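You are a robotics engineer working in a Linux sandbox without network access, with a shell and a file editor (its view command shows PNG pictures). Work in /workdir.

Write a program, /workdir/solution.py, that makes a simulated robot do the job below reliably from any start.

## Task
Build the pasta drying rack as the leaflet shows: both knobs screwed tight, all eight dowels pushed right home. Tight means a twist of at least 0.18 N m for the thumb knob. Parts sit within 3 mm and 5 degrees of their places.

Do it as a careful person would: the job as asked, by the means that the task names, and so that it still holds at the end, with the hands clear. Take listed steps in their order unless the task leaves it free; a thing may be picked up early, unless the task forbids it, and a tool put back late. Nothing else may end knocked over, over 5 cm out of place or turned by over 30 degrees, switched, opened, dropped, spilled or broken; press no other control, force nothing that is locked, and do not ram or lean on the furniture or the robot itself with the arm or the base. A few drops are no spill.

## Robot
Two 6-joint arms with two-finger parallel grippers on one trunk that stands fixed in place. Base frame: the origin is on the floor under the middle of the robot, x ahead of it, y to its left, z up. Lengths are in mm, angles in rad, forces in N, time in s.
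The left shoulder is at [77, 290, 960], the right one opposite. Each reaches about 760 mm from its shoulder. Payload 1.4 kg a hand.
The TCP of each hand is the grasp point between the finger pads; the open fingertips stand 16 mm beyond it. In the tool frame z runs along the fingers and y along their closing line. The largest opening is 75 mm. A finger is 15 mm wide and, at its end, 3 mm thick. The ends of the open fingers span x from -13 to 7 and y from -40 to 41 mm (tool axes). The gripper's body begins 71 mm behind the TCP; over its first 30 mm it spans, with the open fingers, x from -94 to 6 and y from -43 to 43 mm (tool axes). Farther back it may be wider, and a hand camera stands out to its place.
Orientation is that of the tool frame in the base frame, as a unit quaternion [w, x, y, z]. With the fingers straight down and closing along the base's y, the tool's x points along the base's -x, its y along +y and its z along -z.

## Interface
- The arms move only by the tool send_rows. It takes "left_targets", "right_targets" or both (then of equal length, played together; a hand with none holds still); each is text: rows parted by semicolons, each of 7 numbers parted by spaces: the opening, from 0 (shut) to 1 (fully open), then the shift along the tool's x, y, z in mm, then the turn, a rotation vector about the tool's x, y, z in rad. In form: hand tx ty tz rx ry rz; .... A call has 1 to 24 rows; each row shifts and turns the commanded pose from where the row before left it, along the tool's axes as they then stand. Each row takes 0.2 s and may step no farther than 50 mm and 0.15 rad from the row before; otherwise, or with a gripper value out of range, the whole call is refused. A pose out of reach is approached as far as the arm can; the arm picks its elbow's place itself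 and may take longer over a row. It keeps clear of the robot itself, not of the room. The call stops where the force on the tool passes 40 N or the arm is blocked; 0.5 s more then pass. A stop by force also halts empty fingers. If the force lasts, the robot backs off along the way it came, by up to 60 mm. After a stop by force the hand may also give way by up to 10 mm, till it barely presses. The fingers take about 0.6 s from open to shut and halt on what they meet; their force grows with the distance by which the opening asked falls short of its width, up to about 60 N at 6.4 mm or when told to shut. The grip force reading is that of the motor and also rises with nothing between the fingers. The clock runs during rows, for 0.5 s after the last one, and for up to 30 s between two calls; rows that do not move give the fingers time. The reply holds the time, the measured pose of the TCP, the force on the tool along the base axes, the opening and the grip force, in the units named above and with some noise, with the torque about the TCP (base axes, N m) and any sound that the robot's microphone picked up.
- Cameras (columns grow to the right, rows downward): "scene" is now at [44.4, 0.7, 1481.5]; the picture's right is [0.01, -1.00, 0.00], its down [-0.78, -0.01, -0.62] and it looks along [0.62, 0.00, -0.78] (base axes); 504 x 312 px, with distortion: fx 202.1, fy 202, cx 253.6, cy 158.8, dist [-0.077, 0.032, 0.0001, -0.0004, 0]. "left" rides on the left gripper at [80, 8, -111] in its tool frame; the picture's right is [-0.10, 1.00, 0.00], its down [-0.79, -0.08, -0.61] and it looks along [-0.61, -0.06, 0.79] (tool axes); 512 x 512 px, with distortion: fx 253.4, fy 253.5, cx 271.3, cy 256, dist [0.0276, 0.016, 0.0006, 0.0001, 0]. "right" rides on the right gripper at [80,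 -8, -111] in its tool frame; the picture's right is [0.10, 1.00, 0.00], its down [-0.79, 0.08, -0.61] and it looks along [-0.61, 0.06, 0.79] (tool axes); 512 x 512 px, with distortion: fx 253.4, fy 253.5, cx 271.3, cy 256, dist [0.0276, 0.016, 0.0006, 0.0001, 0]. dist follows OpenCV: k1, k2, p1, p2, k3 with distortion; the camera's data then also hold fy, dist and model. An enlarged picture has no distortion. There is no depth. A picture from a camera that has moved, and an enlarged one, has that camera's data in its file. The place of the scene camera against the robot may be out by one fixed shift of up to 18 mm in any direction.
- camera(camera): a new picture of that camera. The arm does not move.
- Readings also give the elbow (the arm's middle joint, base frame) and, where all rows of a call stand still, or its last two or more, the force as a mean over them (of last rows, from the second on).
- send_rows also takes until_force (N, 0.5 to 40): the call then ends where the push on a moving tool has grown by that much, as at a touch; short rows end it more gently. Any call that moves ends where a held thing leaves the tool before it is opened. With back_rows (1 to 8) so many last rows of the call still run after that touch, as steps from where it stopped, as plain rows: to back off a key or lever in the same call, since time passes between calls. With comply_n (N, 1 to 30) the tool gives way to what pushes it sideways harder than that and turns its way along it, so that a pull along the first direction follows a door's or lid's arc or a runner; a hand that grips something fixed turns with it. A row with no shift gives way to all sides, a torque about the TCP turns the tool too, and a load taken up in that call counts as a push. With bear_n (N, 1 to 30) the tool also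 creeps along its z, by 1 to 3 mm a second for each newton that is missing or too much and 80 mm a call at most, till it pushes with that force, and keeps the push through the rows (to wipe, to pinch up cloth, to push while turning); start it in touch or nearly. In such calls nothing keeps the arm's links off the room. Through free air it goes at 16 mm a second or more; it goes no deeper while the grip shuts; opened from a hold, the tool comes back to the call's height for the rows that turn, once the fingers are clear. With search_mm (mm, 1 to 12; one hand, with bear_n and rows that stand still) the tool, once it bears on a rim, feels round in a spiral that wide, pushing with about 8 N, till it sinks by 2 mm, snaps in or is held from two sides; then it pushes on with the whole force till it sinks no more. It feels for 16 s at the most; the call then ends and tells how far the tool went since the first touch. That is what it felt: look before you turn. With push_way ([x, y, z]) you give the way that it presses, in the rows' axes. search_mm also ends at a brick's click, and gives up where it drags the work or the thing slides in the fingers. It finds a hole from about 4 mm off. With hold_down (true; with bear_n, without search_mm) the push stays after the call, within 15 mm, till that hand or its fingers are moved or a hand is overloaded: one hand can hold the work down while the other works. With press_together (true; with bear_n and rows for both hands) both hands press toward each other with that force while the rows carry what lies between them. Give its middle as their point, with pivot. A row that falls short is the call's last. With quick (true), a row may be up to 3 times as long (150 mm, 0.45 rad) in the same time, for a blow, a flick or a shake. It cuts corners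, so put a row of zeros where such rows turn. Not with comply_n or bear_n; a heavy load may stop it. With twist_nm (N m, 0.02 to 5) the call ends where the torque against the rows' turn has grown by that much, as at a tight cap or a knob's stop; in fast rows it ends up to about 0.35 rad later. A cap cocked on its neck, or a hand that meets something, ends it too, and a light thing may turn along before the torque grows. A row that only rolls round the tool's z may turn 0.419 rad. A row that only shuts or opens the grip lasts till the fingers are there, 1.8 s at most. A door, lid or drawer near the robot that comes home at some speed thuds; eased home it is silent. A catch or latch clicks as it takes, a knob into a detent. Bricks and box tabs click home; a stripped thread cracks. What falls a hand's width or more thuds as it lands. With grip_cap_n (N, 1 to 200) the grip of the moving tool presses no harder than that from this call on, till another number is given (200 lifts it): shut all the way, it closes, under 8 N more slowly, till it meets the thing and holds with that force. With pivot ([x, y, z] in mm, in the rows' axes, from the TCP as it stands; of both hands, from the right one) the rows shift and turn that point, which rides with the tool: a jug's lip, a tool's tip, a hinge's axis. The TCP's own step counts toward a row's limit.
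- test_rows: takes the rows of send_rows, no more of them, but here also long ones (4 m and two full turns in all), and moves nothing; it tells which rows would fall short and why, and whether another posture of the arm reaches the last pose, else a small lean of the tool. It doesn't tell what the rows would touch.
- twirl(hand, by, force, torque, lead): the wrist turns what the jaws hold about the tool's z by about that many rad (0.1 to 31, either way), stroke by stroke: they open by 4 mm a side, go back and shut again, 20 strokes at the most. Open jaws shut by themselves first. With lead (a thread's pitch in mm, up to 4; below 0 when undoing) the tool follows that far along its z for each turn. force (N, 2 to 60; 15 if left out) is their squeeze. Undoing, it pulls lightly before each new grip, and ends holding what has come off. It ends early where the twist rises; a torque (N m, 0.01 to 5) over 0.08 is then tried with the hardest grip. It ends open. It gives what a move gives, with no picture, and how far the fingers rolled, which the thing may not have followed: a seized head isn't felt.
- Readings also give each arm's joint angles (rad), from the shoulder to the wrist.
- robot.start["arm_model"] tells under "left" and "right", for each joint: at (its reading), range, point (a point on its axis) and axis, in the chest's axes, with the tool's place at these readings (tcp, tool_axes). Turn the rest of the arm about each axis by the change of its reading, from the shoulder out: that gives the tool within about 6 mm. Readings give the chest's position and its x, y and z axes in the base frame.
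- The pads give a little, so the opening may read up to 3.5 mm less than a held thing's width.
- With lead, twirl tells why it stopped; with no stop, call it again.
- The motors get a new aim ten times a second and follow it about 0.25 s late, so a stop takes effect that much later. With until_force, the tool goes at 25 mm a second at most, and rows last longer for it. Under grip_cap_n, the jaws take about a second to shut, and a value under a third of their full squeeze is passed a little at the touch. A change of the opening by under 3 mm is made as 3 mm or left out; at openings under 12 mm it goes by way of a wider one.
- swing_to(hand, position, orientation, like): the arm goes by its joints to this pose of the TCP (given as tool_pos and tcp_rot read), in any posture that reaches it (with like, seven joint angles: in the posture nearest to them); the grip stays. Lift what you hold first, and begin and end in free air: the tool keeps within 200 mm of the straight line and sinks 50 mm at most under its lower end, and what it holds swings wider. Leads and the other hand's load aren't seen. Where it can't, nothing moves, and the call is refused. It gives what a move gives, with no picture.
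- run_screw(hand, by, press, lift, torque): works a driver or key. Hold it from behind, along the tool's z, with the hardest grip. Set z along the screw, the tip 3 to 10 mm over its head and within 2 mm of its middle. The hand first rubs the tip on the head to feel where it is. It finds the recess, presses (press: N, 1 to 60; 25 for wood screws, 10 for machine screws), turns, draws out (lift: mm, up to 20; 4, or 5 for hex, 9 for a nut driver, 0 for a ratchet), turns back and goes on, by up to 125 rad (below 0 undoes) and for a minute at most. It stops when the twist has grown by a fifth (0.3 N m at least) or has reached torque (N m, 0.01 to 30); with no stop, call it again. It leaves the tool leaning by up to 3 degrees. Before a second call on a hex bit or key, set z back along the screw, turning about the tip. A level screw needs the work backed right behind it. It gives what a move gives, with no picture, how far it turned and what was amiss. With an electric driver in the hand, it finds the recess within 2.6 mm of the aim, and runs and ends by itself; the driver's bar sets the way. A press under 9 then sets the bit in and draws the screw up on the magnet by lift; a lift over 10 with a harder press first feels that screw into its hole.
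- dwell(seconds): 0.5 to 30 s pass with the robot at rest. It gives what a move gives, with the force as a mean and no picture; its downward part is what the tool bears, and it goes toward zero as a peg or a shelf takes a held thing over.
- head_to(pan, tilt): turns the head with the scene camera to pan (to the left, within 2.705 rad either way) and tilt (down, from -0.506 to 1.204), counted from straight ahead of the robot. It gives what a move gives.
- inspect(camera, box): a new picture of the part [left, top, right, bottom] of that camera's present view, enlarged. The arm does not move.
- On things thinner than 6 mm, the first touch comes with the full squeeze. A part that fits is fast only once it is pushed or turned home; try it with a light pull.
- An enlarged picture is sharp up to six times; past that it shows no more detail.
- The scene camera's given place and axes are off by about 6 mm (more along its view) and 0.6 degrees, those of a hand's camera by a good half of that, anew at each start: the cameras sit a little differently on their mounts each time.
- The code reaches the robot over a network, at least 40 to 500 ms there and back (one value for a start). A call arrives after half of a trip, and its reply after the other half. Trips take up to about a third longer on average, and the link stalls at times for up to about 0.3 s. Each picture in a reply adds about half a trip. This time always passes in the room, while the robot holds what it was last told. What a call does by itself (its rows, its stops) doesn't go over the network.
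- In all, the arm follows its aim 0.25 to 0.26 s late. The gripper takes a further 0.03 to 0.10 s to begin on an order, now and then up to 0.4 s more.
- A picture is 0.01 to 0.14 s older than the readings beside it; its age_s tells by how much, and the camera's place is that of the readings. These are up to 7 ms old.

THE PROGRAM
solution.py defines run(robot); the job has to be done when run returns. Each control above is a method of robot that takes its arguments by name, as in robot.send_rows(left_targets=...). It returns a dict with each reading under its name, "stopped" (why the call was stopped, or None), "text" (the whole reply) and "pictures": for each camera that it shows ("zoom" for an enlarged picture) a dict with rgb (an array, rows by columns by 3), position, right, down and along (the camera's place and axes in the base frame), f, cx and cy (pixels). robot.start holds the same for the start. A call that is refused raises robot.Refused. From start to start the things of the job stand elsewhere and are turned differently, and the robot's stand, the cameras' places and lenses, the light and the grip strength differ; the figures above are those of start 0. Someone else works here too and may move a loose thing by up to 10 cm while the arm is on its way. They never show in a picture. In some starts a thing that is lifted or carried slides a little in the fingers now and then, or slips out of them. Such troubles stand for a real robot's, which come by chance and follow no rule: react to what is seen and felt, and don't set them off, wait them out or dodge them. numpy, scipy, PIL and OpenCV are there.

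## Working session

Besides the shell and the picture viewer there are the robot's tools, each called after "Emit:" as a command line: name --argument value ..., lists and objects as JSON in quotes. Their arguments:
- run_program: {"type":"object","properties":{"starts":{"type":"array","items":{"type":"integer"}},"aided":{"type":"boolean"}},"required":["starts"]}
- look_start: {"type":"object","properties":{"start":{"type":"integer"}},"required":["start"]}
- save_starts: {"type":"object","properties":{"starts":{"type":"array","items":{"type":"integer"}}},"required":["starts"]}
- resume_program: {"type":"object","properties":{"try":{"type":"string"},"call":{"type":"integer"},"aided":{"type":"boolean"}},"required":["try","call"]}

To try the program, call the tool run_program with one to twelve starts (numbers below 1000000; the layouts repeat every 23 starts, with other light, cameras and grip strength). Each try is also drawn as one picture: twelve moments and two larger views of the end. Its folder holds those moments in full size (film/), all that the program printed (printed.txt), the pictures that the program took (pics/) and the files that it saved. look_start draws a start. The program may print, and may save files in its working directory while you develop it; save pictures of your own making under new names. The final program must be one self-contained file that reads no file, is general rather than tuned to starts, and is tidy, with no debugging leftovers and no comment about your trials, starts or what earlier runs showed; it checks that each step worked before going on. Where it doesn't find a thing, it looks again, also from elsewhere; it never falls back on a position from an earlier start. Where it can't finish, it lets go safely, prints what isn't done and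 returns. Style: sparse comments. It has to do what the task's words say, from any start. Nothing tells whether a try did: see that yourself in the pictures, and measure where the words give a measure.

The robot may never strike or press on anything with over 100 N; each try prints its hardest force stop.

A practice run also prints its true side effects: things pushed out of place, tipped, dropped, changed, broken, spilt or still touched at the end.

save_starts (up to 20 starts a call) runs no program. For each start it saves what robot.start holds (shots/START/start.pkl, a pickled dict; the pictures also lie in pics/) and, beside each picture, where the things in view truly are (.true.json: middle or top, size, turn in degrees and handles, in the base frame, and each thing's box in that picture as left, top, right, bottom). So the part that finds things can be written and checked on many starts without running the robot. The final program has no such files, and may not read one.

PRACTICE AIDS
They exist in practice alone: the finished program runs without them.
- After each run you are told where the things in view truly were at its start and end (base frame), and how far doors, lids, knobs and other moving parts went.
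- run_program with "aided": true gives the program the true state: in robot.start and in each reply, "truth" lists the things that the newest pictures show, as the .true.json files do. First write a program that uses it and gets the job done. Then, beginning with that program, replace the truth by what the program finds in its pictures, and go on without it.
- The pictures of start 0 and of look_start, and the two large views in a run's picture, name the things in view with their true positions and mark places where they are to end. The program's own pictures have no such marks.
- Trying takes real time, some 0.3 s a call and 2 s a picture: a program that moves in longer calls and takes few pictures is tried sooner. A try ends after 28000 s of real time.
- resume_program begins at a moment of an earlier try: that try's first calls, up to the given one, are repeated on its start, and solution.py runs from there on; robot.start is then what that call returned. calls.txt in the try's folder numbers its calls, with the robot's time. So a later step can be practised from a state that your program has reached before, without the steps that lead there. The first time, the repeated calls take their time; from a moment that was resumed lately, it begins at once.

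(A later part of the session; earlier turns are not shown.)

```bash
cd /workdir; cat src/f_find.py src/g_motion.py
```

```text
from e_fit import *

CELL, UNSEEN = 2.0, 0.25


def patch(xs, ys, z):
    return [(x, y, z) for x in xs for y in ys]


def slab_pattern(length, width, z, clear=5.0):
    """Points on a flat top, and points on either side of it that should be of another colour."""
    xs, ys = np.linspace(3 - length / 2, length / 2 - 3, 9), np.linspace(3 - width / 2, width / 2 - 3, 3)
    ends = patch((-length / 2 - clear, length / 2 + clear), ys, z)
    return patch(xs, ys, z), [patch(xs, [side * (width / 2 + clear)], z) + ends for side in (-1, 1)]


def disc(radius, z, count=12):
    return [(radius * np.cos(t), radius * np.sin(t), z) for t in np.arange(count) * 2 * np.pi / count]


POST_PATTERN = [(x, 0, z) for x in (-9, 0) for z in (26, 38, 50, 62)], [[(0, y, z) for y in (-23, 23) for z in (26, 38, 50)]]
HOLDER_PATTERN = patch((-15,), (-12, 0, 12), 10) + patch((-8, 0), (-14, 14), 15)
REST_PATTERN = patch((-52, 52), (-17, -13, 13, 17), 11)
KNOB_PATTERN = disc(13, 10), [disc(24, 9)]
KNOB_TOP = disc(7, 16, 6)
UNDERSIDE_PATTERN = disc(7, 10, 6) + disc(11, 10), [disc(24, 9)]
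HALF_TURN = np.arange(-90, 90, 3.0) * DEG


class Survey:
    """Pictures of the work area laid out as maps seen from above, to be searched for what is not yet known.

    Besides the materials there is a map "new", of what has changed off the board since the earlier pictures.
    """

    def __init__(self, world, views, earlier):
        self.world, self.views, self.earlier, self.frame = world, views, earlier, world.board.pose()
        self.grid = np.stack(np.meshgrid(np.arange(-300, 330, CELL), np.arange(-540, 540, CELL), indexing="ij"), -1)
        self.shape, self.maps = self.grid.shape[:2], {}

    def unexplained(self, view, colour):
        free = np.ones(view.rgb.shape[:2], np.uint8)
        boxes = [apply(body.pose(), corners(*box)) for body in self.world.bodies for box in body.shape.boxes
                 if body.is_known() and body.name != "board" and (body.name != "foot" or colour in ("red", "new"))]
        for box in boxes + [corners(*TRUNK[0]) - EX * 30]:
            uv, depth = view.project(box)
            if depth.min() > 20:
                cv2.fillConvexPoly(free, cv2.convexHull(np.clip(uv, -9000, 9000).round().astype(np.int32)), 0)
        for arm in self.world.arms.values():
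            centres, radii = arm.balls(arm.true_q(), arm.width)
            for uv, depth, radius in zip(*view.project(centres[0]), radii):
                if depth > 2 * radius and np.abs(uv).max() < 3000:
                    cv2.circle(free, tuple(uv.round().astype(int).tolist()), int(radius * view.f[0] / depth), 0, -1)
        return free

    def change(self, view, earlier, P):
        now, before = view.sample(view.project(P)[0]), earlier.sample(earlier.project(P)[0])
        differs = np.abs(np.log(now + 10) - np.log(before + 10)).max(-1)
        lit = soft((now.max(-1) / (before.max(-1) + 1) - 0.7) / 0.05)
        return soft((differs - 0.12) / 0.025) * lit * earlier.shows(P) * (np.abs(self.grid) > BOARD[:2] / 2 - 20).any(-1)

    def layer(self, colour, z):
        if (colour, z) not in self.maps:
            P = apply(self.frame, np.dstack([self.grid, np.full(self.shape, z)]))
            total, count = np.zeros((2,) + self.shape, np.float32)
            for k, view in enumerate(self.views[:len(self.earlier)] if colour == "new" else self.views):
                uv, depth = view.project(P)
                uv = np.clip(uv, -10, 5000).astype(np.float32)
                shown = cv2.remap(self.unexplained(view, colour), uv[..., 0], uv[..., 1], cv2.INTER_NEAREST)
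                shown = shown * (depth > 20) * (view.f[0] / np.maximum(depth, 20)) ** 2
                total += shown * (self.change(view, self.earlier[k], P) if colour == "new"
                                  else likeness(view.sample(uv), colour, view.camera.cast))
                count += shown
            self.maps[colour, z] = np.where(count > 0, total / np.maximum(count, 1e-6), UNSEEN).astype(np.float32)
        return self.maps[colour, z]

    def mean(self, colour, points, yaw=0.0):
        total = np.zeros(self.shape, np.float32)
        for x, y, z in np.array(points) @ rot(EZ * yaw).T:
            move = np.float32([[1, 0, -round(y / CELL)], [0, 1, -round(x / CELL)]])
            total += cv2.warpAffine(self.layer(colour, round(z)), move, self.shape[::-1], flags=cv2.INTER_NEAREST, borderValue=UNSEEN)
        return total / len(points)

    def at(self, colour, points, X):
        cell = np.round((X[:2, 3] - self.grid[0, 0]) / CELL).astype(int)
        return self.mean(colour, points, heading(X))[tuple(cell)]

    def search(self, colour, inside, sides, yaws=(0.0,), count=1, apart=25.0, bonus=0.0):
        """The best places as (score, pose on the board)."""
        best, turn = np.full(self.shape, -9, np.float32), np.zeros(self.shape)
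        for yaw in yaws:
            score = self.mean(colour, inside, yaw) - np.max([self.mean(colour, side, yaw) for side in sides], 0) + bonus
            turn[score > best] = yaw
            best = np.maximum(best, score)
        span, found = np.abs(np.array(inside)).max(0)[:2] + apart, []
        for _ in range(count):
            at = np.unravel_index(best.argmax(), self.shape)
            X = flat(np.r_[self.grid[at], 0], turn[at])
            found.append((float(best[at]), X))
            best[(np.abs((self.grid - self.grid[at]) @ X[:2, :2]) < span).all(-1)] = -9
        return found


def find_board(view):
    """The board's pose from its blue outline; its known size gives the height."""
    blue = (likeness(cv2.blur(view.rgb, (3, 3)), "blue", view.camera.cast) > 0.5).astype(np.uint8)
    blue = cv2.morphologyEx(blue, cv2.MORPH_OPEN, np.ones((2, 2)))
    count, labels, stats, _ = cv2.connectedComponentsWithStats(blue)
    if count < 2 or stats[1:, 4].max() < 800:
        return None
    eye = view.camera.point()
    level = eye[2] - 700
    clouds = {k: view.on_level(np.argwhere(labels == k)[:, ::-1], level)[:, :2]
              for k in range(1, count) if stats[k, 4] > 0.1 * stats[1:, 4].max()}
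    main = clouds[1 + stats[1:, 4].argmax()].mean(0)
    cloud = np.vstack([c for c in clouds.values() if (np.abs(c.mean(0) - main) < BOARD[:2] * [0.5, 0.8]).all()])
    centre, size, angle = cv2.minAreaRect(cloud.astype(np.float32))
    if abs(max(size) / max(min(size), 1) / (BOARD[1] / BOARD[0]) - 1) > 0.12:
        return None
    place = eye + (np.r_[centre, level] - eye) * BOARD[1] / max(size)
    return flat(place, wrap(angle * DEG + (np.pi / 2 if size[0] > size[1] else 0), np.pi))
from f_find import *

JOINT_COST = np.array([450, 450, 330, 200, 170, 110.0])
ELBOW_ROOM = 18.0


class Trouble(Exception):
    """A step did not work out."""


class NoWay(Trouble):
    """An arm cannot get past what is round it."""


class Moved(Trouble):
    """A part has been found again, but somewhere else than planned for."""


class Room:
    """What one arm has to keep clear of."""

    def __init__(self, world, arm, ignore=(), width=None, keep_off=(), alone=False):
        self.arm, self.width = arm, arm.width if width is None else width
        known = [b for b in world.bodies if b.known and b not in ignore]
        load = lambda a: np.vstack([np.zeros((0, 4))] + [
            np.c_[apply(inv(a.pose()) @ b.pose(), b.shape.balls()[:, :3]), b.shape.balls()[:, 3]] for b in known if b.carried_by(a)])
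        self.load = load(arm)
        loose = [b for b in known if not any(b.carried_by(a) for a in world.arms.values())]
        self.boxes = [(b.pose(), lo, hi) for b in loose for lo, hi in b.shape.boxes] + [(np.eye(4), *box) for box in TRUNK]
        if world.board is not None:
            B, edge = world.board.pose(), BOARD[1] / 2 + 10
            self.boxes += [(B, np.array(lo, float), np.array(hi, float)) for lo, hi in (
                ((-280, -900, -60), (900, 900, -BOARD[2])), ((240, -900, -60), (900, 900, 330)),
                ((-200, edge, -60), (900, 900, 45)), ((-200, -900, -60), (900, -edge, 45)))]
        other = next(a for a in world.arms.values() if a is not arm)
        postures = [other.true_q()] + [other.ik(X)[0] for X in keep_off]
        centres, radii = other.balls(postures, other.width, load(other))
        self.other = centres.reshape(-1, 3), np.tile(radii, len(postures)) + ELBOW_ROOM
        self.alone = alone

    def clearance(self, Q):
        centres, radii = self.arm.balls(Q, self.width, self.load)
        low, high = centres.min((0, 1)) - 110, centres.max((0, 1)) + 110
        least = np.full(len(centres), 60.0)
        for X, lo, hi in self.boxes:
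            box = apply(X, corners(lo, hi))
            if (box.max(0) > low).all() and (box.min(0) < high).all():
                least = np.minimum(least, (box_distance(centres, X, lo, hi) - radii).min(1))
        near = ((self.other[0] > low - 50) & (self.other[0] < high + 50)).all(1)
        if near.any() and not self.alone:
            there, size = self.other[0][near], self.other[1][near]
            for k in range(0, len(centres), 64):
                apart = cdist(centres[k:k + 64].reshape(-1, 3), there) - size
                least[k:k + 64] = np.minimum(least[k:k + 64], (apart.min(1).reshape(-1, len(radii)) - radii).min(1))
        return least

    def route(self, start, goal, rng, wanted=22.0):
        """Way points in joint space: a lazy shortest path through postures drawn between the two."""
        arm, ends = self.arm, np.array([start, goal])
        at_ends = self.clearance(ends)
        length = lambda d: np.linalg.norm(d * JOINT_COST, axis=-1)

        def free(Q):
            need = np.min([np.minimum(c - 1.5 + 0.12 * length(Q - q), wanted) for c, q in zip(at_ends, ends)], 0)
            return self.clearance(Q) >= need

        def passable(a, b):
            Q = np.linspace(a, b, int(length(b - a) / 14) + 2)
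            return free(Q[::4]).all() and free(Q).all()

        if passable(start, goal):
            return ends
        for count, scatter in ((50, 0.2), (120, 0.35), (200, 0.5)):
            lifted = [arm.ik(shift(0, 0, up) @ arm.fk(q) @ shift(0, 0, -back))
                      for q in ends for up in (0, 30, 70, 130, 200) for back in (0, 50, 120) if up or back]
            t = rng.random((count, 1))
            Q = start + (goal - start) * t + rng.standard_normal((count, 6)) * scatter - [0, 0.7 * scatter, 0, 0, 0, 0]
            Q = np.vstack([q for q, margin in lifted if margin > 0.03] + [Q])
            Q = Q[(np.abs(arm.ik(arm.frames(Q)[:, 5] @ arm.tool)[0] - Q).max(1) < 0.01)
                  & (arm.ik(arm.frames(Q)[:, 5] @ arm.tool)[1] > 0.05)]
            Q = np.vstack([ends, Q[free(Q)]])
            cost, checked = length(Q[:, None] - Q[None]) + 40, set()
            for _ in range(250):
                far, before = dijkstra(cost, indices=0, return_predecessors=True)
                if not np.isfinite(far[1]):
                    break
                path = [1]
                while path[0]:
                    path.insert(0, before[path[0]])
                for i, j in zip(path, path[1:]):
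                    if (i, j) not in checked and not passable(Q[i], Q[j]):
                        cost[i, j] = cost[j, i] = np.inf
                        break
                    checked.add((i, j))
                else:
                    return Q[path]
        if wanted > 10:
            return self.route(start, goal, rng, 8.0)
        raise NoWay(f"no clear way for the {arm.side} arm")


class Driver:
    """Moves the arms in terms of where the hands truly are, and takes pictures."""

    def __init__(self, robot):
        self.robot, self.world, self.reply = robot, World(robot.start), robot.start
        self.left, self.right = self.world.arms["left"], self.world.arms["right"]
        self.frames = {side: robot.start["pictures"][side] for side in ("left", "right", "scene")}

    @property
    def board(self):
        return self.world.board

    def call(self, name, **arguments):
        try:
            reply = getattr(self.robot, name)(**arguments)
        except self.robot.Refused as refusal:
            raise Trouble(f"the robot refused {name}: {refusal}") from refusal
        if "left_tool_pos" in reply:
            self.reply = reply
            self.world.read(reply)
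        return reply

    def other(self, arm):
        return self.left if arm is self.right else self.right

    def room(self, arm, **options):
        return Room(self.world, arm, **options)

    def force(self, arm):
        return np.array(self.reply.get(arm.side + "_mean force") or self.reply[arm.side + "_ft_force"])

    def play(self, arm, aims):
        """Sends aims, one to a row. Returns why the robot stopped, if it did."""
        aims = [X for A, B in zip([arm.aim] + aims, aims) for X in self.steps(A, B, 48.0, 0.145)]
        for first in range(0, len(aims), 24):
            rows = []
            for X in aims[first:first + 24]:
                step = inv(arm.aim) @ X
                d, w = step[:3, 3].round(1), rotvec(step[:3, :3]).round(3)
                rows.append(" ".join(f"{v:.3f}" for v in (arm.opening, *d, *w)))
                arm.aim = arm.aim @ pose(rot(w), d)
            reply = self.call("send_rows", **{arm.side + "_targets": ";".join(rows)})
            stopped = reply["stopped"] or ("out of reach" if "out of reach" in reply["text"] else None)
            if stopped:
                arm.aim, arm.in_step = arm.read_pose, False
            self.mind_grips()
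            if stopped:
                return stopped
        return None

    def mind_grips(self):
        for arm in (self.left, self.right):
            body = arm.held
            if body is not None and arm.width < body.shape.width * 0.5:
                self.slipped(arm, body)
                raise Trouble(f"the {body.name} slipped out of the fingers")

    def slipped(self, arm, body):
        arm.held = None
        self.lose(body)

    def lose(self, body):
        body.attach(self.board)
        body.known = body.fitted = False

    def resync(self, arm):
        """Gives the robot the aim as a whole, since it takes a new one of its own when it stops short."""
        x, y, z, w = Rotation.from_matrix(arm.aim[:3, :3]).as_quat()
        try:
            self.call("swing_to", hand=arm.side, position=arm.aim[:3, 3].tolist(), orientation=[w, x, y, z],
                      like=self.reply[arm.side + "_joint angles"])
            arm.in_step = True
        except Trouble:
            pass

    def effort(self, arm, q, pushes=()):
        """Joint torques that bear what the hand holds and give these (force, point) pushes."""
        move = arm.fk(q) @ inv(arm.pose())
        weights = [(EZ * b.shape.weight, apply(move, b.point(*b.shape.middle))) for b in self.world.bodies if b.parent is arm]
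        return sum((arm.torques(q, force, point) for force, point in weights + list(pushes)), np.zeros(6))

    def offset(self, arm, q, pushes=()):
        effort = self.effort(arm, q, pushes)
        return effort / STIFFNESS - arm.errors(q, -effort)

    def aim_for(self, arm, X, pushes=()):
        """The pose to ask for so that the hand truly gets to X and pushes there."""
        q, _ = arm.ik(X)
        return arm.as_read(q + self.offset(arm, q, pushes)) @ inv(arm.fk(q)) @ X

    def steps(self, A, B, pace, turn=0.13):
        d, w = gap(A, B)
        n = int(max(1, np.ceil(np.linalg.norm(d) / pace), np.ceil(np.linalg.norm(w) / turn)))
        return [between(A, B, (k + 1) / n) for k in range(n)]

    def line(self, arm, X, pace=25.0):
        return self.play(arm, self.steps(arm.aim, self.aim_for(arm, X), pace))

    def nudge(self, arm, d, w=(0, 0, 0), pace=10.0):
        """Moves the aim by a shift and a turn in base axes."""
        X = arm.pose()
        step = inv(X) @ pose(rot(w) @ X[:3, :3], X[:3, 3] + d)
        return self.play(arm, self.steps(arm.aim, arm.aim @ step, pace))

    def settle(self, arm, X, within=0.7, point=(0, 0, 0), tries=4):
        """Works off what friction leaves between the hand and X; point is the place in the hand that matters."""
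        for _ in range(tries):
            d, w = gap(arm.pose(), X)
            if np.linalg.norm(apply(X, point) - apply(arm.pose(), point)) < within and np.linalg.norm(w) < 0.8 * DEG * within:
                return
            if np.linalg.norm(d) > 12:
                raise Trouble(f"the {arm.side} hand is held up")
            self.nudge(arm, d * 0.7, w * 0.7)

    def travel(self, arm, X, opening=None, ignore=(), pace=42.0):
        goal, margin = arm.ik(X)
        if margin < -0.02:
            raise Trouble(f"out of the {arm.side} arm's reach")
        arm.opening = arm.opening if opening is None else opening / FULL_OPEN
        room = self.room(arm, ignore=ignore, width=max(arm.width, opening or 0))
        way = room.route(arm.true_q(), goal, self.world.rng)
        Q = np.vstack([np.linspace(a, b, 60) for a, b in zip(way, way[1:])])
        poses = inv(arm.stand()) @ arm.frames(Q + np.linspace(self.offset(arm, Q[0]), self.offset(arm, Q[-1]), len(Q)))[:, 5] @ arm.tool
        poses[0] = arm.aim
        moves = [gap(A, B) for A, B in zip(poses, poses[1:])]
        done = np.r_[0, np.cumsum([max(np.linalg.norm(d) / pace, np.linalg.norm(w) / 0.135) for d, w in moves])]
        n = int(np.ceil(done[-1] + 1.2))
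        speeds = np.ones(n)
        speeds[[0, -1]] = 0.4
        marks = np.interp(np.cumsum(speeds) / speeds.sum() * done[-1], done, np.arange(len(done)))
        aims = [between(poses[min(int(m), len(poses) - 2)], poses[min(int(m), len(poses) - 2) + 1], m - min(int(m), len(poses) - 2))
                for m in marks]
        stopped = self.play(arm, aims)
        d, w = gap(arm.pose(), X)
        if not arm.in_step or np.linalg.norm(d) > 12 or np.linalg.norm(w) > 2.5 * DEG:
            self.resync(arm)
        if np.linalg.norm(gap(arm.pose(), X)[0]) > 22:
            raise Trouble(f"the {arm.side} arm did not arrive: {stopped}")

    def grip(self, arm, width, then=()):
        arm.opening = width / FULL_OPEN
        return self.play(arm, [arm.aim, *then])

    def view(self, camera, points=None, border=25.0):
        """A picture, enlarged round the points if there are any; None if they lie outside it."""
        if points is None:
            self.frames[camera.name] = picture = self.call("camera", camera=camera.name)["pictures"][camera.name]
        else:
            whole = View(self.frames[camera.name], camera)
            uv, depth = whole.project(np.atleast_2d(points))
            if depth.min() < 20 or not whole.shows(np.atleast_2d(points)).any():
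                return None
            uv = np.clip(uv, 0, whole.size)
            need = uv.max(0) - uv.min(0) + 2 * border * whole.f[0] / depth.min()
            half = whole.size / 2 * np.clip((need / whole.size).max(), 1 / 6, 1)
            middle = np.clip((uv.max(0) + uv.min(0)) / 2, half, whole.size - half)
            box = [int(round(v)) for v in np.r_[middle - half, middle + half]]
            picture = self.call("inspect", camera=camera.name, box=box)["pictures"]["zoom"]
        if camera.parent is not None:
            camera.parent.read_camera(picture)
        return View(picture, camera)
```

```bash
cd /workdir; cat src/h_scene.py
```

```text
from g_motion import *

ON_BOARD = spread((5, 5, 0.15), (0.06, 0.06, 3))
PROPPED = spread((5, 5, 5), (5, 5, 3))
JOSTLED = spread((1.5, 1.5, 0), (0, 0, 1))
NUDGED = spread((0.15, 0.15, 0), (0, 0, 0.08))
SHOVED = spread((8, 8, 1), (0.5, 0.5, 5))
RAISED = spread(6, 2)


class Scene(Driver):
    """Finds the parts and learns the errors of the arms and cameras."""

    def cameras(self):
        return [self.left.camera, self.right.camera, self.world.head]

    def parts(self):
        return [self.foot, self.beam] + self.posts + self.dowels + self.knobs

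    def rack(self):
        return [body for body in self.parts() if body.carried_by(self.foot)]

    def frame(self):
        return [body for body in self.rack() if body not in self.dowels]

    def wobble(self, body, scale):
        body.loosen(spread(*body.shape.play) * scale, body.pose() @ shift(body.shape.pivot))

    def seat(self, body, parent, out=0.0):
        """Takes a part to be so far short of its seat, within its play."""
        body.place(parent, self.seats[body] @ body.shape.settled(out), np.zeros(6))
        self.wobble(body, 1 + out / 4)

    def reseat(self):
        """Forgets the errors that the fitted parts have gathered against each other."""
        for body in self.rack():
            if body.fitted and body not in self.knobs:
                self.seat(body, body.parent)

    def find_rack(self, views, without=None, scales=(1, 10)):
        """Fits the rack's frame, which may have been shifted or swayed."""
        def admit(scale):
            self.foot.loosen(NUDGED * scale)
            if self.beam.fitted and self.beam is not without:
                self.wobble(self.beam, 0.6 * np.sqrt(scale))

        bodies = [body for body in self.frame() if not body.carried_by(without or self.world.head)]
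        return self.world.fit_best(views, bodies, [lambda s=s: admit(s) for s in scales])

    def park(self, arm):
        s = -arm.sign
        X = pose(tool_axes(-s * 10 * DEG, 70 * DEG), (270, s * 480, 1000))
        if np.linalg.norm(gap(arm.pose(), X)[0]) > 15:
            self.travel(arm, X)
            self.resync(arm)

    def park_both(self):
        try:
            self.park(self.left)
        except Trouble:
            self.park(self.right)
            self.park(self.left)
        self.park(self.right)

    def overview(self):
        """Enlarged pictures from the head that together cover the work area."""
        B = self.board.pose()
        tiles = [corners((near, y - 180, 0), (far, y + 180, 0)) for near, far in ((-280, 60), (0, 330)) for y in (-340, 0, 340)]
        return [v for v in (self.view(self.world.head, apply(B, tile), 5) for tile in tiles) if v]

    def find_work_board(self):
        for pan, tilt in ((0.0, 0.95), (0.3, 0.95), (-0.3, 0.95), (0.0, 0.7), (0.0, 1.15)):
            self.call("head_to", pan=pan, tilt=tilt)
            picture = self.frames["scene"] = self.call("camera", camera="scene")["pictures"]["scene"]
            if self.world.head is None:
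                self.world.head = Body(self.world.filter, None, np.eye(4), np.zeros(6), name="scene")
            self.world.head.place(None, camera_pose(picture), spread((11, 11, 14), 0.45))
            view = View(picture, self.world.head)
            cast = colour_cast(view.rgb)
            if cast is None:
                continue
            view.camera.cast = cast
            X = find_board(view)
            if X is not None and view.shows(apply(X, Board().corners), 8).all():
                self.world.board = self.world.add("board", Board(), None, X, spread(18, (0.02, 0.02, 1.2)))
                self.first_views = self.overview()
                self.world.fit(self.first_views)
                return
        raise Trouble("the work board was not found")

    def list_parts(self):
        def unseen(name, shape, count):
            bodies = [self.world.add(name, shape, self.board, np.eye(4), np.zeros(6)) for _ in range(count)]
            for body in bodies:
                body.known = False
            return bodies

        (self.foot,), (self.beam,) = unseen("foot", Foot(), 1), unseen("beam", Beam(), 1)
        self.posts, self.dowels, self.knobs = unseen("post", Post(), 2), unseen("dowel", Dowel(), 8), unseen("knob", Knob(), 2)

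    def inside(self, X):
        """How far a pose on the board lies inside its edge, and the way out over the nearest edge."""
        room = BOARD[:2] / 2 - np.abs(X[:2, 3])
        axis = room.argmin()
        return room[axis], np.eye(3)[axis] * np.sign(X[axis, 3])

    def raised(self, X, up):
        """A place on the board that the head sees in the same spot, but higher."""
        sight = apply(inv(self.board.pose()), self.world.head.point()) - X[:3, 3]
        return shift(sight / sight[2] * up) @ X

    def lying(self, X, *poses):
        """Guesses (pose on the board, doubt) for a part that is seen at X and lies in one of these ways."""
        levels = [(0, ON_BOARD), (5, PROPPED)] if self.inside(X)[0] > -10 else [(-BOARD[2], ON_BOARD), (-6, PROPPED)]
        if self.foot.known and box_distance(apply(self.board.pose(), X[:3, 3]), self.foot.pose(), *self.foot.shape.boxes[0]) < 60:
            levels += [(FOOT[2], ON_BOARD), (12, PROPPED * 1.4)]
        return [(self.raised(X, up) @ local, sigmas) for up, sigmas in levels for local in poses]

    def rods(self, survey, pattern, count, apart):
        """Likely places of something long and wooden; on a table of the same colour it shows only as a change."""
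        return [found for colour in ("wood", "new") for found in survey.search(colour, *pattern, HALF_TURN, count, apart)]

    def knob_guesses(self, X):
        room, out = self.inside(X)
        levels = [z for z, possible in ((0, room > -6), (-BOARD[2], room < 6)) if possible]
        if self.foot.known and box_distance(apply(self.board.pose(), X[:3, 3]), self.foot.pose(), *self.foot.shape.boxes[0]) < 20:
            levels.append(FOOT[2])
        flat_ways = [np.eye(4), shift(0, 0, KNOB_H) @ turned(EX, 180)]
        on_side = [flat((0, 0, 15.3), yaw * DEG) @ turned(EY, 90) @ shift(0, 0, -7) for yaw in range(0, 360, 45)]
        guesses = [(self.raised(X, z) @ local, spread((5, 5, 0.15), (0.1, 0.1, 0))) for local in flat_ways for z in levels]
        if -25 < room < 6:
            guesses += [(shift(-EZ * 4) @ X @ turned(np.cross(EZ, out), tilt), spread((4, 4, 2), (5, 5, 0))) for tilt in (25, 40)]
        return guesses + [(self.raised(X, levels[0]) @ local, spread((0.4, 5, 5), (14, 0.3, 0))) for local in on_side]

    def sightings(self, name, survey, count):
        """Likely places of a kind of part, as (score, guesses, what it stands in)."""
        if name == "foot":
            return [(score, self.lying(X, shift(0, 0, FOOT[2] / 2)), None)
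                    for score, X in survey.search("red", *slab_pattern(*FOOT), HALF_TURN, count)]
        if name == "beam":
            return [(score, self.lying(X, Beam.rest, shift(0, 0, BEAM[1] / 2) @ turned(EX, 90)), None)
                    for score, X in survey.search("red", *slab_pattern(*BEAM, 9), HALF_TURN, count)]
        if name == "post":
            standing = survey.search("wood", *POST_PATTERN, count=count, bonus=survey.mean("dark", HOLDER_PATTERN) - 0.5)
            return [(score, [(X @ shift(x, 0, 0), spread((4, 4, 0.1), (0.6, 0.6, 1.4))) for x in (0, -9, 9)], Holder())
                    for score, X in standing] + [(score, self.lying(X, Post.rest, turned(EZ, 180) @ Post.rest), None)
                                                 for score, X in self.rods(survey, slab_pattern(170, 24, 22, 9), count, 25)]
        if name == "dowel":
            return [(score, [(X @ shift(0, 0, DOWEL_REST), spread((5, 5, 0.2), (0, 0.1, 2)))], Rest())
                    if survey.at("plain", REST_PATTERN, X) > 0.4
                    else (score, self.lying(self.raised(X @ shift(0, 0, 9), -9), Dowel.rest), None)
                    for score, X in self.rods(survey, slab_pattern(150, 12, 15, 8), count, 12)]
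        found = survey.search("dark", *KNOB_PATTERN, count=count, apart=14, bonus=0.5 * survey.mean("plain", KNOB_TOP) - 0.3)
        found += survey.search("grey", *UNDERSIDE_PATTERN, count=count, apart=14, bonus=-0.2)
        return [(score, self.knob_guesses(X), None) for score, X in found]

    def close_views(self, X, shape, views):
        """An enlarged picture from the head of a part at X, and those of the views that come from the hands."""
        return self.pictures(apply(X, shape.corners), [self.world.head], 25) + [v for v in views if v.camera is not self.world.head]

    def search_for(self, missing, views):
        survey = Survey(self.world, views, self.first_views)
        for score, guesses, stand in sorted(self.sightings(missing[0].name, survey, len(missing) + 3), key=lambda s: -s[0]):
            if score < 0.25 or not missing:
                break
            body = missing[0]
            X = self.board.pose() @ guesses[0][0]
            if any(np.linalg.norm(b.point(*b.shape.middle) - apply(X, b.shape.middle)) < 11 for b in self.parts() if b.known):
                continue
            close = self.close_views(X, body.shape, views)
            if stand is not None:
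                stand = self.world.add("stand", stand, body, shift(0, 0, -guesses[0][0][2, 3]), np.zeros(6))
            group = self.frame() if body is self.foot else [body]
            report = self.world.fit_best(close, group, [lambda g=g: body.place(self.board, *g) for g in guesses], 2.0, 0.08)
            agree, seen = report.get(body, (0, 0))
            print('   sighting', body.name, round(score, 2), len(guesses), stand is not None, round(agree, 2), int(seen), body.point(), body.pose()[:3, 2])
            body.known = agree > 0.72 and seen > 24
            if body.known:
                missing.pop(0)
            if stand is not None:
                stand.attach(self.board)
                stand.known = body.known

    def take_stock(self, needed):
        """Checks the parts against new pictures and searches for those that are gone, till needed() is true."""
        for arm in (None, self.left, self.right):
            views = self.overview()
            if arm is not None:
                if arm.held or not self.vantage(arm, self.board.point(0, -arm.sign * 120, 0), arm.sign * 25, 55, 430):
                    continue
                views.append(self.view(arm.camera))
            for body in self.parts():
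                if body.known and not body.fitted and body.parent is self.board:
                    group = self.frame() if body is self.foot else [body]
                    changes = [lambda s=s: body.loosen(s, flat(body.point(*body.shape.middle))) for s in (JOSTLED, SHOVED)]
                    close = self.close_views(body.pose(), body.shape, views)
                    report = self.world.fit_best(close, group, changes)
                    if report.get(body, (0, 0))[0] > 0.45:
                        report.update(self.world.fit_along(close, body, 99))
                    agree, seen = report.get(body, (0, 0))
                    body.known = agree > 0.6 or seen < 10
                elif body.fitted and body in self.knobs and self.foot.known:
                    body.loosen(spread((0.3, 0.3, 2), 0))
                    agree, seen = self.world.fit(self.close_views(body.pose(), body.shape, views), [body]).get(body, (0, 0))
                    if agree < 0.4 and seen > 20 and body not in self.tight:
                        self.lose(body)
            for name in ("foot", "beam", "post", "dowel", "knob"):
                missing = [b for b in self.parts() if b.name == name and not b.known and not b.fitted]
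                if missing:
                    self.search_for(missing, views)
            if arm is not None:
                self.park(arm)
            if needed():
                return

    def vantage(self, arm, points, azimuth, elevation, distance=260.0, roll=0.0, keep_off=()):
        """Brings a hand's camera to the clear place nearest to the wish (in degrees and mm) that shows the points."""
        points = np.atleast_2d(points)
        steps = (range(-48, 49, 12), range(-24, 25, 8), (-40, 0, 40, 90, 150), (-40, -20, 0, 20, 40))
        away = np.stack(np.meshgrid(*steps), -1).reshape(-1, 4)
        wish = away[np.argsort(np.linalg.norm(away * (1, 1.3, 0.25, 0.5), axis=1))] + (azimuth, elevation + 90, distance, roll)
        sight = Rotation.from_euler("ZYZ", wish[:, [0, 1, 3]], degrees=True).as_matrix()
        eyes = points.mean(0) - sight[:, :, 2] * wish[:, 2:3]
        X = np.tile(np.eye(4), (len(wish), 1, 1))
        X[:, :3, :3] = sight @ rot(EY * 17 * DEG)
        X[:, :3, 3] = eyes - X[:, :3, :3] @ arm.camera.value[:3, 3]
        Q, margin = arm.ik(X)
        good = np.flatnonzero(margin > 0.08)[:400]
        if len(good):
            good = good[self.room(arm, keep_off=keep_off).clearance(Q[good]) > 26]
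        occluders = self.world.occluders(arm.camera, arm)
        for k in good[:60]:
            if self.world.hidden(eyes[k], points + unit(eyes[k] - points) * 20, occluders).mean() < 0.3:
                self.travel(arm, X[k])
                return True
        return False

    def pictures(self, points, cameras=None, border=25.0):
        """Enlarged pictures of the points from each camera that has a clear view of some of them."""
        points, views = np.atleast_2d(points), []
        for camera in cameras or self.cameras():
            if np.linalg.norm(camera.point() - points.mean(0)) < 480 or camera is self.world.head:
                views.append(self.view(camera, points, border))
        return [view for view in views if view]

    def calibrate(self, arm):
        target = self.board.point(0, -arm.sign * 60, 35)
        for azimuth, elevation, distance, roll in ((20, 50, 400, 0), (70, 30, 330, 45), (-5, 25, 330, -45), (50, 65, 290, -50),
                                                   (15, 55, 290, 60)):
            if self.vantage(arm, target, arm.sign * azimuth, elevation, distance, arm.sign * roll):
                view = self.view(arm.camera)
                cast = colour_cast(view.rgb)
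                if cast is not None and not arm.camera.cast.any():
                    arm.camera.cast = cast
                self.world.fit([view], [arm.fingers], 0.75)
                self.world.fit([view])
        self.park(arm)
```

```bash
cd /workdir; cat src/i_hand.py
```

```text
from h_scene import *

IN_GRIP = spread((0.6, 2.5, 0.6), (1.5, 1, 2))
CREEPS = spread((0.2, 0.03, 0.2), (0.04, 0.2, 0.04))
SLID = spread((4, 0.2, 4), (0.5, 5, 0.5))
FINGER_CORNER = np.array([6.0, 0, 16])
PAD_POINTS = ((0, (0, 0, 4)), (0.02, (1, 0, 9)), (0.06, (3, 0, 12.5)), (0.06, (-4, 0, 12.5)))
STAND_OFF, LIFT, CLEAR = 45.0, 48.0, 1.2
BACKS = np.array([shift(0, 0, -back) for back in (0, 15, 30, STAND_OFF)])


def corner_at(R, point):
    """The tool pose that puts the fingers' lowest corner at the point."""
    return pose(R, np.asarray(point, float) - R @ FINGER_CORNER)


def ease(margin):
    return np.minimum(margin, 0.25) + 0.05 * margin


def any_grips(shape):
    """All sorts of (cost, tool pose in the part's axes) to which the open hand can come."""
    grips = [(cost + extra, handle @ turned(EY, angle) @ shift(-np.array(pad, float)))
             for cost, handle in shape.handles for angle in range(0, 360, 10) for extra, pad in PAD_POINTS]
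    balls = hand_balls(shape.opening)
    return [(cost, G) for cost, G in grips
            if min((box_distance(apply(G, balls[:, :3]), np.eye(4), *box) - balls[:, 3]).min() for box in shape.boxes) > 2]


class Handler(Scene):
    """Plans grips, and takes and lets go of parts.

    Grips are (cost, tool pose in the part's axes); goals are (cost, the part's poses on the way in, ending at home).
    """

    def holder(self, bodies):
        return next((arm for arm in (self.left, self.right) if arm.held in bodies), None)

    def deliveries(self, arm, body, grips, goals):
        """The grips with which the arm can bring the body to a goal, as (margin, cost, grip, number of the goal)."""
        if not goals:
            return [(1.0, cost, grip, None) for cost, grip in grips]
        room, found = self.room(arm, ignore=[body], width=body.shape.opening, alone=True), []
        costs, ways = np.array([cost for cost, _ in goals]), np.array([way for _, way in goals])
        for cost, grip in grips:
            Q, margin = arm.ik(ways @ grip)
            margin = margin.min(1)
            k = next((k for k in np.argsort(costs - ease(margin)) if margin[k] > 0.04 and room.clearance(Q[k]).min() > CLEAR), None)
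            if k is not None:
                found.append((margin[k], cost + costs[k], grip, k))
        return found

    def pickings(self, bodies, grips, goals=()):
        """Yields (arm, body, symmetry, grip, number of the goal) for lying bodies, the best first."""
        S, options, rooms = np.array(bodies[0].shape.symmetries), [], {}
        for arm in (self.left, self.right):
            rooms[arm] = self.room(arm, width=bodies[0].shape.opening, alone=True)
            for body in (body for body in bodies if body.known):
                far = np.linalg.norm(body.point(*body.shape.middle) - arm.points[0]) / 4000
                for margin, cost, grip, k in self.deliveries(arm, body, grips, goals):
                    X = body.pose() @ S @ grip
                    reach = np.minimum(arm.ik(np.array([X, X @ BACKS[-1], shift(0, 0, LIFT) @ X]))[1].min(0), margin)
                    options += [(ease(reach[s]) - cost - far, arm, body, S[s], grip, k) for s in np.flatnonzero(reach > 0.04)]
        for merit, arm, body, symmetry, grip, k in sorted(options, key=lambda option: -option[0]):
            if rooms[arm].clearance(arm.ik(body.pose() @ symmetry @ grip @ BACKS)[0]).min() > CLEAR:
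                yield arm, body, symmetry, grip, k

    def plan(self, bodies, grips, goals):
        """The best (arm, body, symmetry, grip, number of the goal) for one of the bodies, held or lying; or None."""
        arm = self.holder(bodies)
        if arm is None:
            return next(self.pickings(bodies, grips, goals), None)
        body, now = arm.held, inv(arm.held.value)
        found = self.deliveries(arm, body, [(0.0, inv(S) @ now) for S in body.shape.symmetries], goals)
        if not found:
            return None
        _, _, grip, k = max(found, key=lambda one: ease(one[0]) - one[1])
        return arm, body, now @ inv(grip), grip, k

    @contextmanager
    def supposing(self, body, parent, local):
        arms = (self.left, self.right)
        before, held = self.world.filter.snapshot(), [arm.held for arm in arms]
        body.place(parent, local, np.zeros(6))
        for arm in arms:
            arm.held = body if arm is parent else None
        try:
            yield
        finally:
            self.world.filter.restore(before)
            self.left.held, self.right.held = held

    def free_place(self, arm, grips=None, goals=None):
        """A pose in which the held part can be laid on the board; if goals are given, one from which it can get there."""
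        body, B = arm.held, self.board.pose()
        shape, rng = body.shape, self.world.rng
        count = 6000
        turns = np.array([turned(EZ, yaw) @ shape.rest for yaw in range(0, 360, 10)])
        X = turns[rng.integers(len(turns), size=count)] @ np.array(shape.symmetries)[rng.integers(len(shape.symmetries), size=count)]
        X[:, :3, 3] += np.c_[rng.uniform(-0.5, 0.5, (count, 2)) * BOARD[:2], rng.choice([0.5, 4], count)]
        outline = shape.corners @ X[:, :3, :3].transpose(0, 2, 1) + X[:, None, :3, 3]
        X = B @ X[(np.abs(outline[..., :2]) < BOARD[:2] / 2 - 12).all((1, 2))]
        tools = X @ inv(body.value)
        Q, margin = arm.ik(tools)
        margin = np.minimum(margin, arm.ik(shift(0, 0, LIFT) @ tools)[1])
        room, balls = self.room(arm, ignore=[body], width=shape.opening, alone=True), shape.balls()
        things = [(b.pose(), *box) for b in self.world.bodies if b.known and b not in (body, self.board) for box in b.shape.boxes]
        tried = 0
        for k in np.argsort(-ease(margin) + 0.02 * (X[:, 2, 3] - B[2, 3] - shape.rest[2, 3]))[:min((margin > 0.06).sum(), 600)]:
            points = apply(X[k], balls[:, :3])
            if min((box_distance(points, *thing) - balls[:, 3]).min() for thing in things) < 22 \
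                    or room.clearance(arm.ik(tools[k] @ BACKS)[0]).min() < CLEAR:
                continue
            with self.supposing(body, self.board, inv(B) @ X[k]):
                if not goals or self.plan([body], grips, goals):
                    return X[k]
            tried += 1
            if tried > 25:
                break
        return None

    def meeting(self, giver, grips, goals=()):
        """Where the held part can be passed to the other hand, as (pose of the part, symmetry, the new grip); or None."""
        body, taker, rng = giver.held, self.other(giver), self.world.rng
        now, theirs, mine = inv(body.value), hand_balls(body.shape.opening), hand_balls(body.shape.opening)
        options = []
        for _, cost, grip, _ in self.deliveries(taker, body, grips, goals):
            for S in body.shape.symmetries:
                apart = (cdist(apply(body.value @ S @ grip, mine[:, :3]), theirs[:, :3]) - mine[:, 3:] - theirs[:, 3]).min()
                if apart > 4:
                    options.append((cost - min(apart, 25) / 150 + 0.03 * rng.random(), S, grip))
        X = np.tile(np.eye(4), (12000, 1, 1))
        X[:, :3, :3] = Rotation.from_quat(rng.standard_normal((len(X), 4))).as_matrix()
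        X[:, :3, 3] = rng.uniform((290, -200, 930), (520, 200, 1200), (len(X), 3)) - X[:, :3, :3] @ np.array(body.shape.middle)
        spare = np.minimum(giver.ik(X @ now)[1], giver.ik(X @ now @ BACKS[-1])[1])
        X, spare = X[spare > 0.12], spare[spare > 0.12]
        rooms = self.room(giver, alone=True), self.room(taker, alone=True)
        for _, S, grip in sorted(options, key=lambda option: option[0])[:30]:
            T = X @ S @ grip
            margin = np.minimum(np.minimum(taker.ik(T)[1], taker.ik(T @ BACKS[-1])[1]), spare)
            for k in np.argsort(-margin)[:min((margin > 0.12).sum(), 40)]:
                Qg, Qt = giver.ik(X[k] @ now @ BACKS)[0], taker.ik(T[k] @ BACKS)[0]
                (A, ra), (B, rb) = giver.balls(Qg[0], 60), taker.balls(Qt[0], 60)
                apart = cdist(A[0], B[0]) - ra[:, None] - rb
                if min(rooms[0].clearance(Qg).min(), rooms[1].clearance(Qt).min()) > 30 and apart[np.add.outer(ra, rb) > 45].min() > 25:
                    return X[k], S, grip
        return None

    def way_on(self, arm, grips, goals):
        """What to do with a part that is held in a way that does not suit its goals; None if nothing helps."""
        X = self.free_place(arm, grips, goals)
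        if X is not None:
            return lambda: self.lay_down(arm, X)
        found = self.meeting(arm, grips, goals)
        return found and (lambda: self.pass_on(arm, *found))

    def fetch(self, bodies, grips, goals):
        """Takes up a part that lies awkwardly, in whatever way leads on."""
        mixed = [(cost + 0.08 * self.world.rng.random(), grip) for cost, grip in any_grips(bodies[0].shape)]
        picks = list(islice(self.pickings(bodies, mixed), 48))[::4]
        if not picks:
            for body in bodies:
                body.known = False
            raise Trouble(f"no {bodies[0].name} lies where a hand can take it")

        def leads_on(arm, body, symmetry, grip, _):
            with self.supposing(body, arm, inv(symmetry @ grip)):
                return self.plan([body], grips, goals) or self.way_on(arm, grips, goals)

        arm, body, symmetry, grip, _ = next((pick for pick in picks if leads_on(*pick)), picks[0])
        print('   fetch', arm.side, body.name, len(picks), grip[:3, 3], grip[:3, 2])
        body.relabel(symmetry)
        self.take(arm, body, grip)

    def regrip(self, arm, grips, goals):
        self.find_held(arm)
        action = self.way_on(arm, grips, goals)
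        found = not action and self.meeting(arm, any_grips(arm.held.shape))
        if action:
            action()
        elif found:
            self.pass_on(arm, *found)
        else:
            self.lay_down(arm)

    def lay_down(self, arm, X=None):
        body = arm.held
        X = self.free_place(arm) if X is None else X
        if X is None:
            raise Trouble(f"there is no place to lay the {body.name} down")
        print('   lay down', arm.side, body.name, X[:3, 3])
        hand = self.hand_for(arm, body, X)
        self.go(arm, shift(0, 0, LIFT) @ hand)
        self.line(arm, shift(0, 0, 14) @ hand, 10)
        self.settle(arm, shift(0, 0, 14) @ hand, 1.3)
        self.nudge(arm, -EZ * 15, pace=4)
        local = inv(self.board.pose()) @ X
        body.place(self.board, shift(0, 0, body.shape.rest[2, 3] - local[2, 3]) @ local, np.zeros(6))
        body.loosen(ON_BOARD, flat(body.point(*body.shape.middle)))
        self.draw_back(arm, body.shape.opening)

    def pass_on(self, giver, X, symmetry, grip):
        body, taker = giver.held, self.other(giver)
        print('   pass on', giver.side, body.name, X[:3, 3], grip[:3, 3], grip[:3, 2])
        self.park(taker)
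        self.travel(giver, self.hand_for(giver, body, X))
        body.relabel(symmetry)
        self.travel(taker, body.pose() @ grip @ BACKS[-1], body.shape.opening)
        self.find_held(giver, self.pictures(apply(body.pose(), body.shape.corners), None, 25), (CREEPS, SLID))
        self.close_on(taker, body, grip)
        self.draw_back(giver, body.shape.opening)
        self.park(giver)

    def find_held(self, arm, views=None, slides=(CREEPS, SLID, SLID * 3)):
        """Measures a part in the fingers, where it may have slid."""
        body = arm.held
        if views is None:
            views = self.pictures(apply(body.pose(), body.shape.corners), [arm.camera, self.world.head], 25)
        report = self.world.fit_best(views, [body], [lambda s=s: body.loosen(s, arm.pose()) for s in slides])
        return agreement(self.world.fit_along(views, body, 36) or report) > 0.5

    def go(self, arm, X, opening=None):
        """Travels, after sending the other arm away if it is in the way."""
        Q = arm.ik(X[None])[0]
        if self.room(arm).clearance(Q)[0] < min(self.room(arm, alone=True).clearance(Q)[0], 30):
            self.park(self.other(arm))
        try:
            self.travel(arm, X, opening)
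        except NoWay:
            self.park(self.other(arm))
            self.travel(arm, X, opening)

    def draw_near(self, arm, body, grip):
        X = self.stand_off(arm, body.pose() @ grip)
        if np.linalg.norm(gap(arm.pose(), X)[0]) > 8:
            self.go(arm, X, body.shape.opening)

    def take(self, arm, body, grip, lift=LIFT):
        shape = body.shape
        self.go(arm, self.stand_off(arm, body.pose() @ grip), shape.opening)
        before = body.pose() @ grip
        views = self.pictures(apply(body.pose(), shape.corners), [arm.camera, self.world.head], 15)
        changes = [lambda s=s: body.loosen(s, flat(body.point(*shape.middle))) for s in (JOSTLED, SHOVED, RAISED)]
        bodies = [b for b in self.world.bodies if b is body or not (b.fitted and b in self.dowels)]
        report = self.world.fit_best(views, bodies, changes)
        if report.get(body, (0, 0))[0] > 0.45 and not body.fitted:
            report.update(self.world.fit_along(views, body, 99))
        if report.get(body, (0, 0))[0] < 0.6:
            body.known = body.fitted
            raise Trouble(f"the {body.name} is not where it was")
        if np.linalg.norm(gap(before, body.pose() @ grip)[0]) > 9:
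            raise Moved(f"the {body.name} does not keep still")
        self.close_on(arm, body, grip)
        if lift:
            self.line(arm, shift(0, 0, lift) @ arm.pose(), 10)

    def reach_in(self, arm, X):
        self.play(arm, [self.aim_for(arm, between(X, self.stand_off(arm, X), t)) for t in (0.78, 0.5, 0.27, 0.11, 0.04)])
        self.settle(arm, X, 1.3)

    def close_on(self, arm, body, grip):
        shape = body.shape
        try:
            self.reach_in(arm, body.pose() @ grip)
            self.grip(arm, 0)
            if not -4.5 < arm.width - shape.across(grip[:3, 1]) < 2:
                raise Trouble(f"the {body.name} is not in the fingers")
        except Trouble:
            self.draw_back(arm, shape.opening)
            raise
        body.attach(arm)
        body.loosen(IN_GRIP, arm.pose())
        for point in shape.centre_line(apply(inv(body.value), (0, 0, 5))):
            body.pin(point, EY, 0.0, 0.25)
        arm.held = body

    def stand_off(self, arm, X):
        """A pose within reach from which the open fingers can go straight to X."""
        level = unit(X[:3, 2] * (1, 1, 0))
        ways = (-X[:3, 2], unit(EZ - X[:3, 2]), unit(0.4 * EZ - level), unit(0.15 * EZ - level))
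        poses = np.array([shift(way * STAND_OFF) @ X @ turned(EY, -tip) for tip in (0, 6) for way in ways])
        return poses[np.minimum(arm.ik(poses)[1], 0.03).argmax()]

    def draw_back(self, arm, opening):
        arm.held = None
        self.grip(arm, opening)
        self.line(arm, self.stand_off(arm, arm.pose()), 15)

    def hand_for(self, arm, body, X):
        """The tool pose that puts a held body at X."""
        return X @ inv(body.pose()) @ arm.pose()
```

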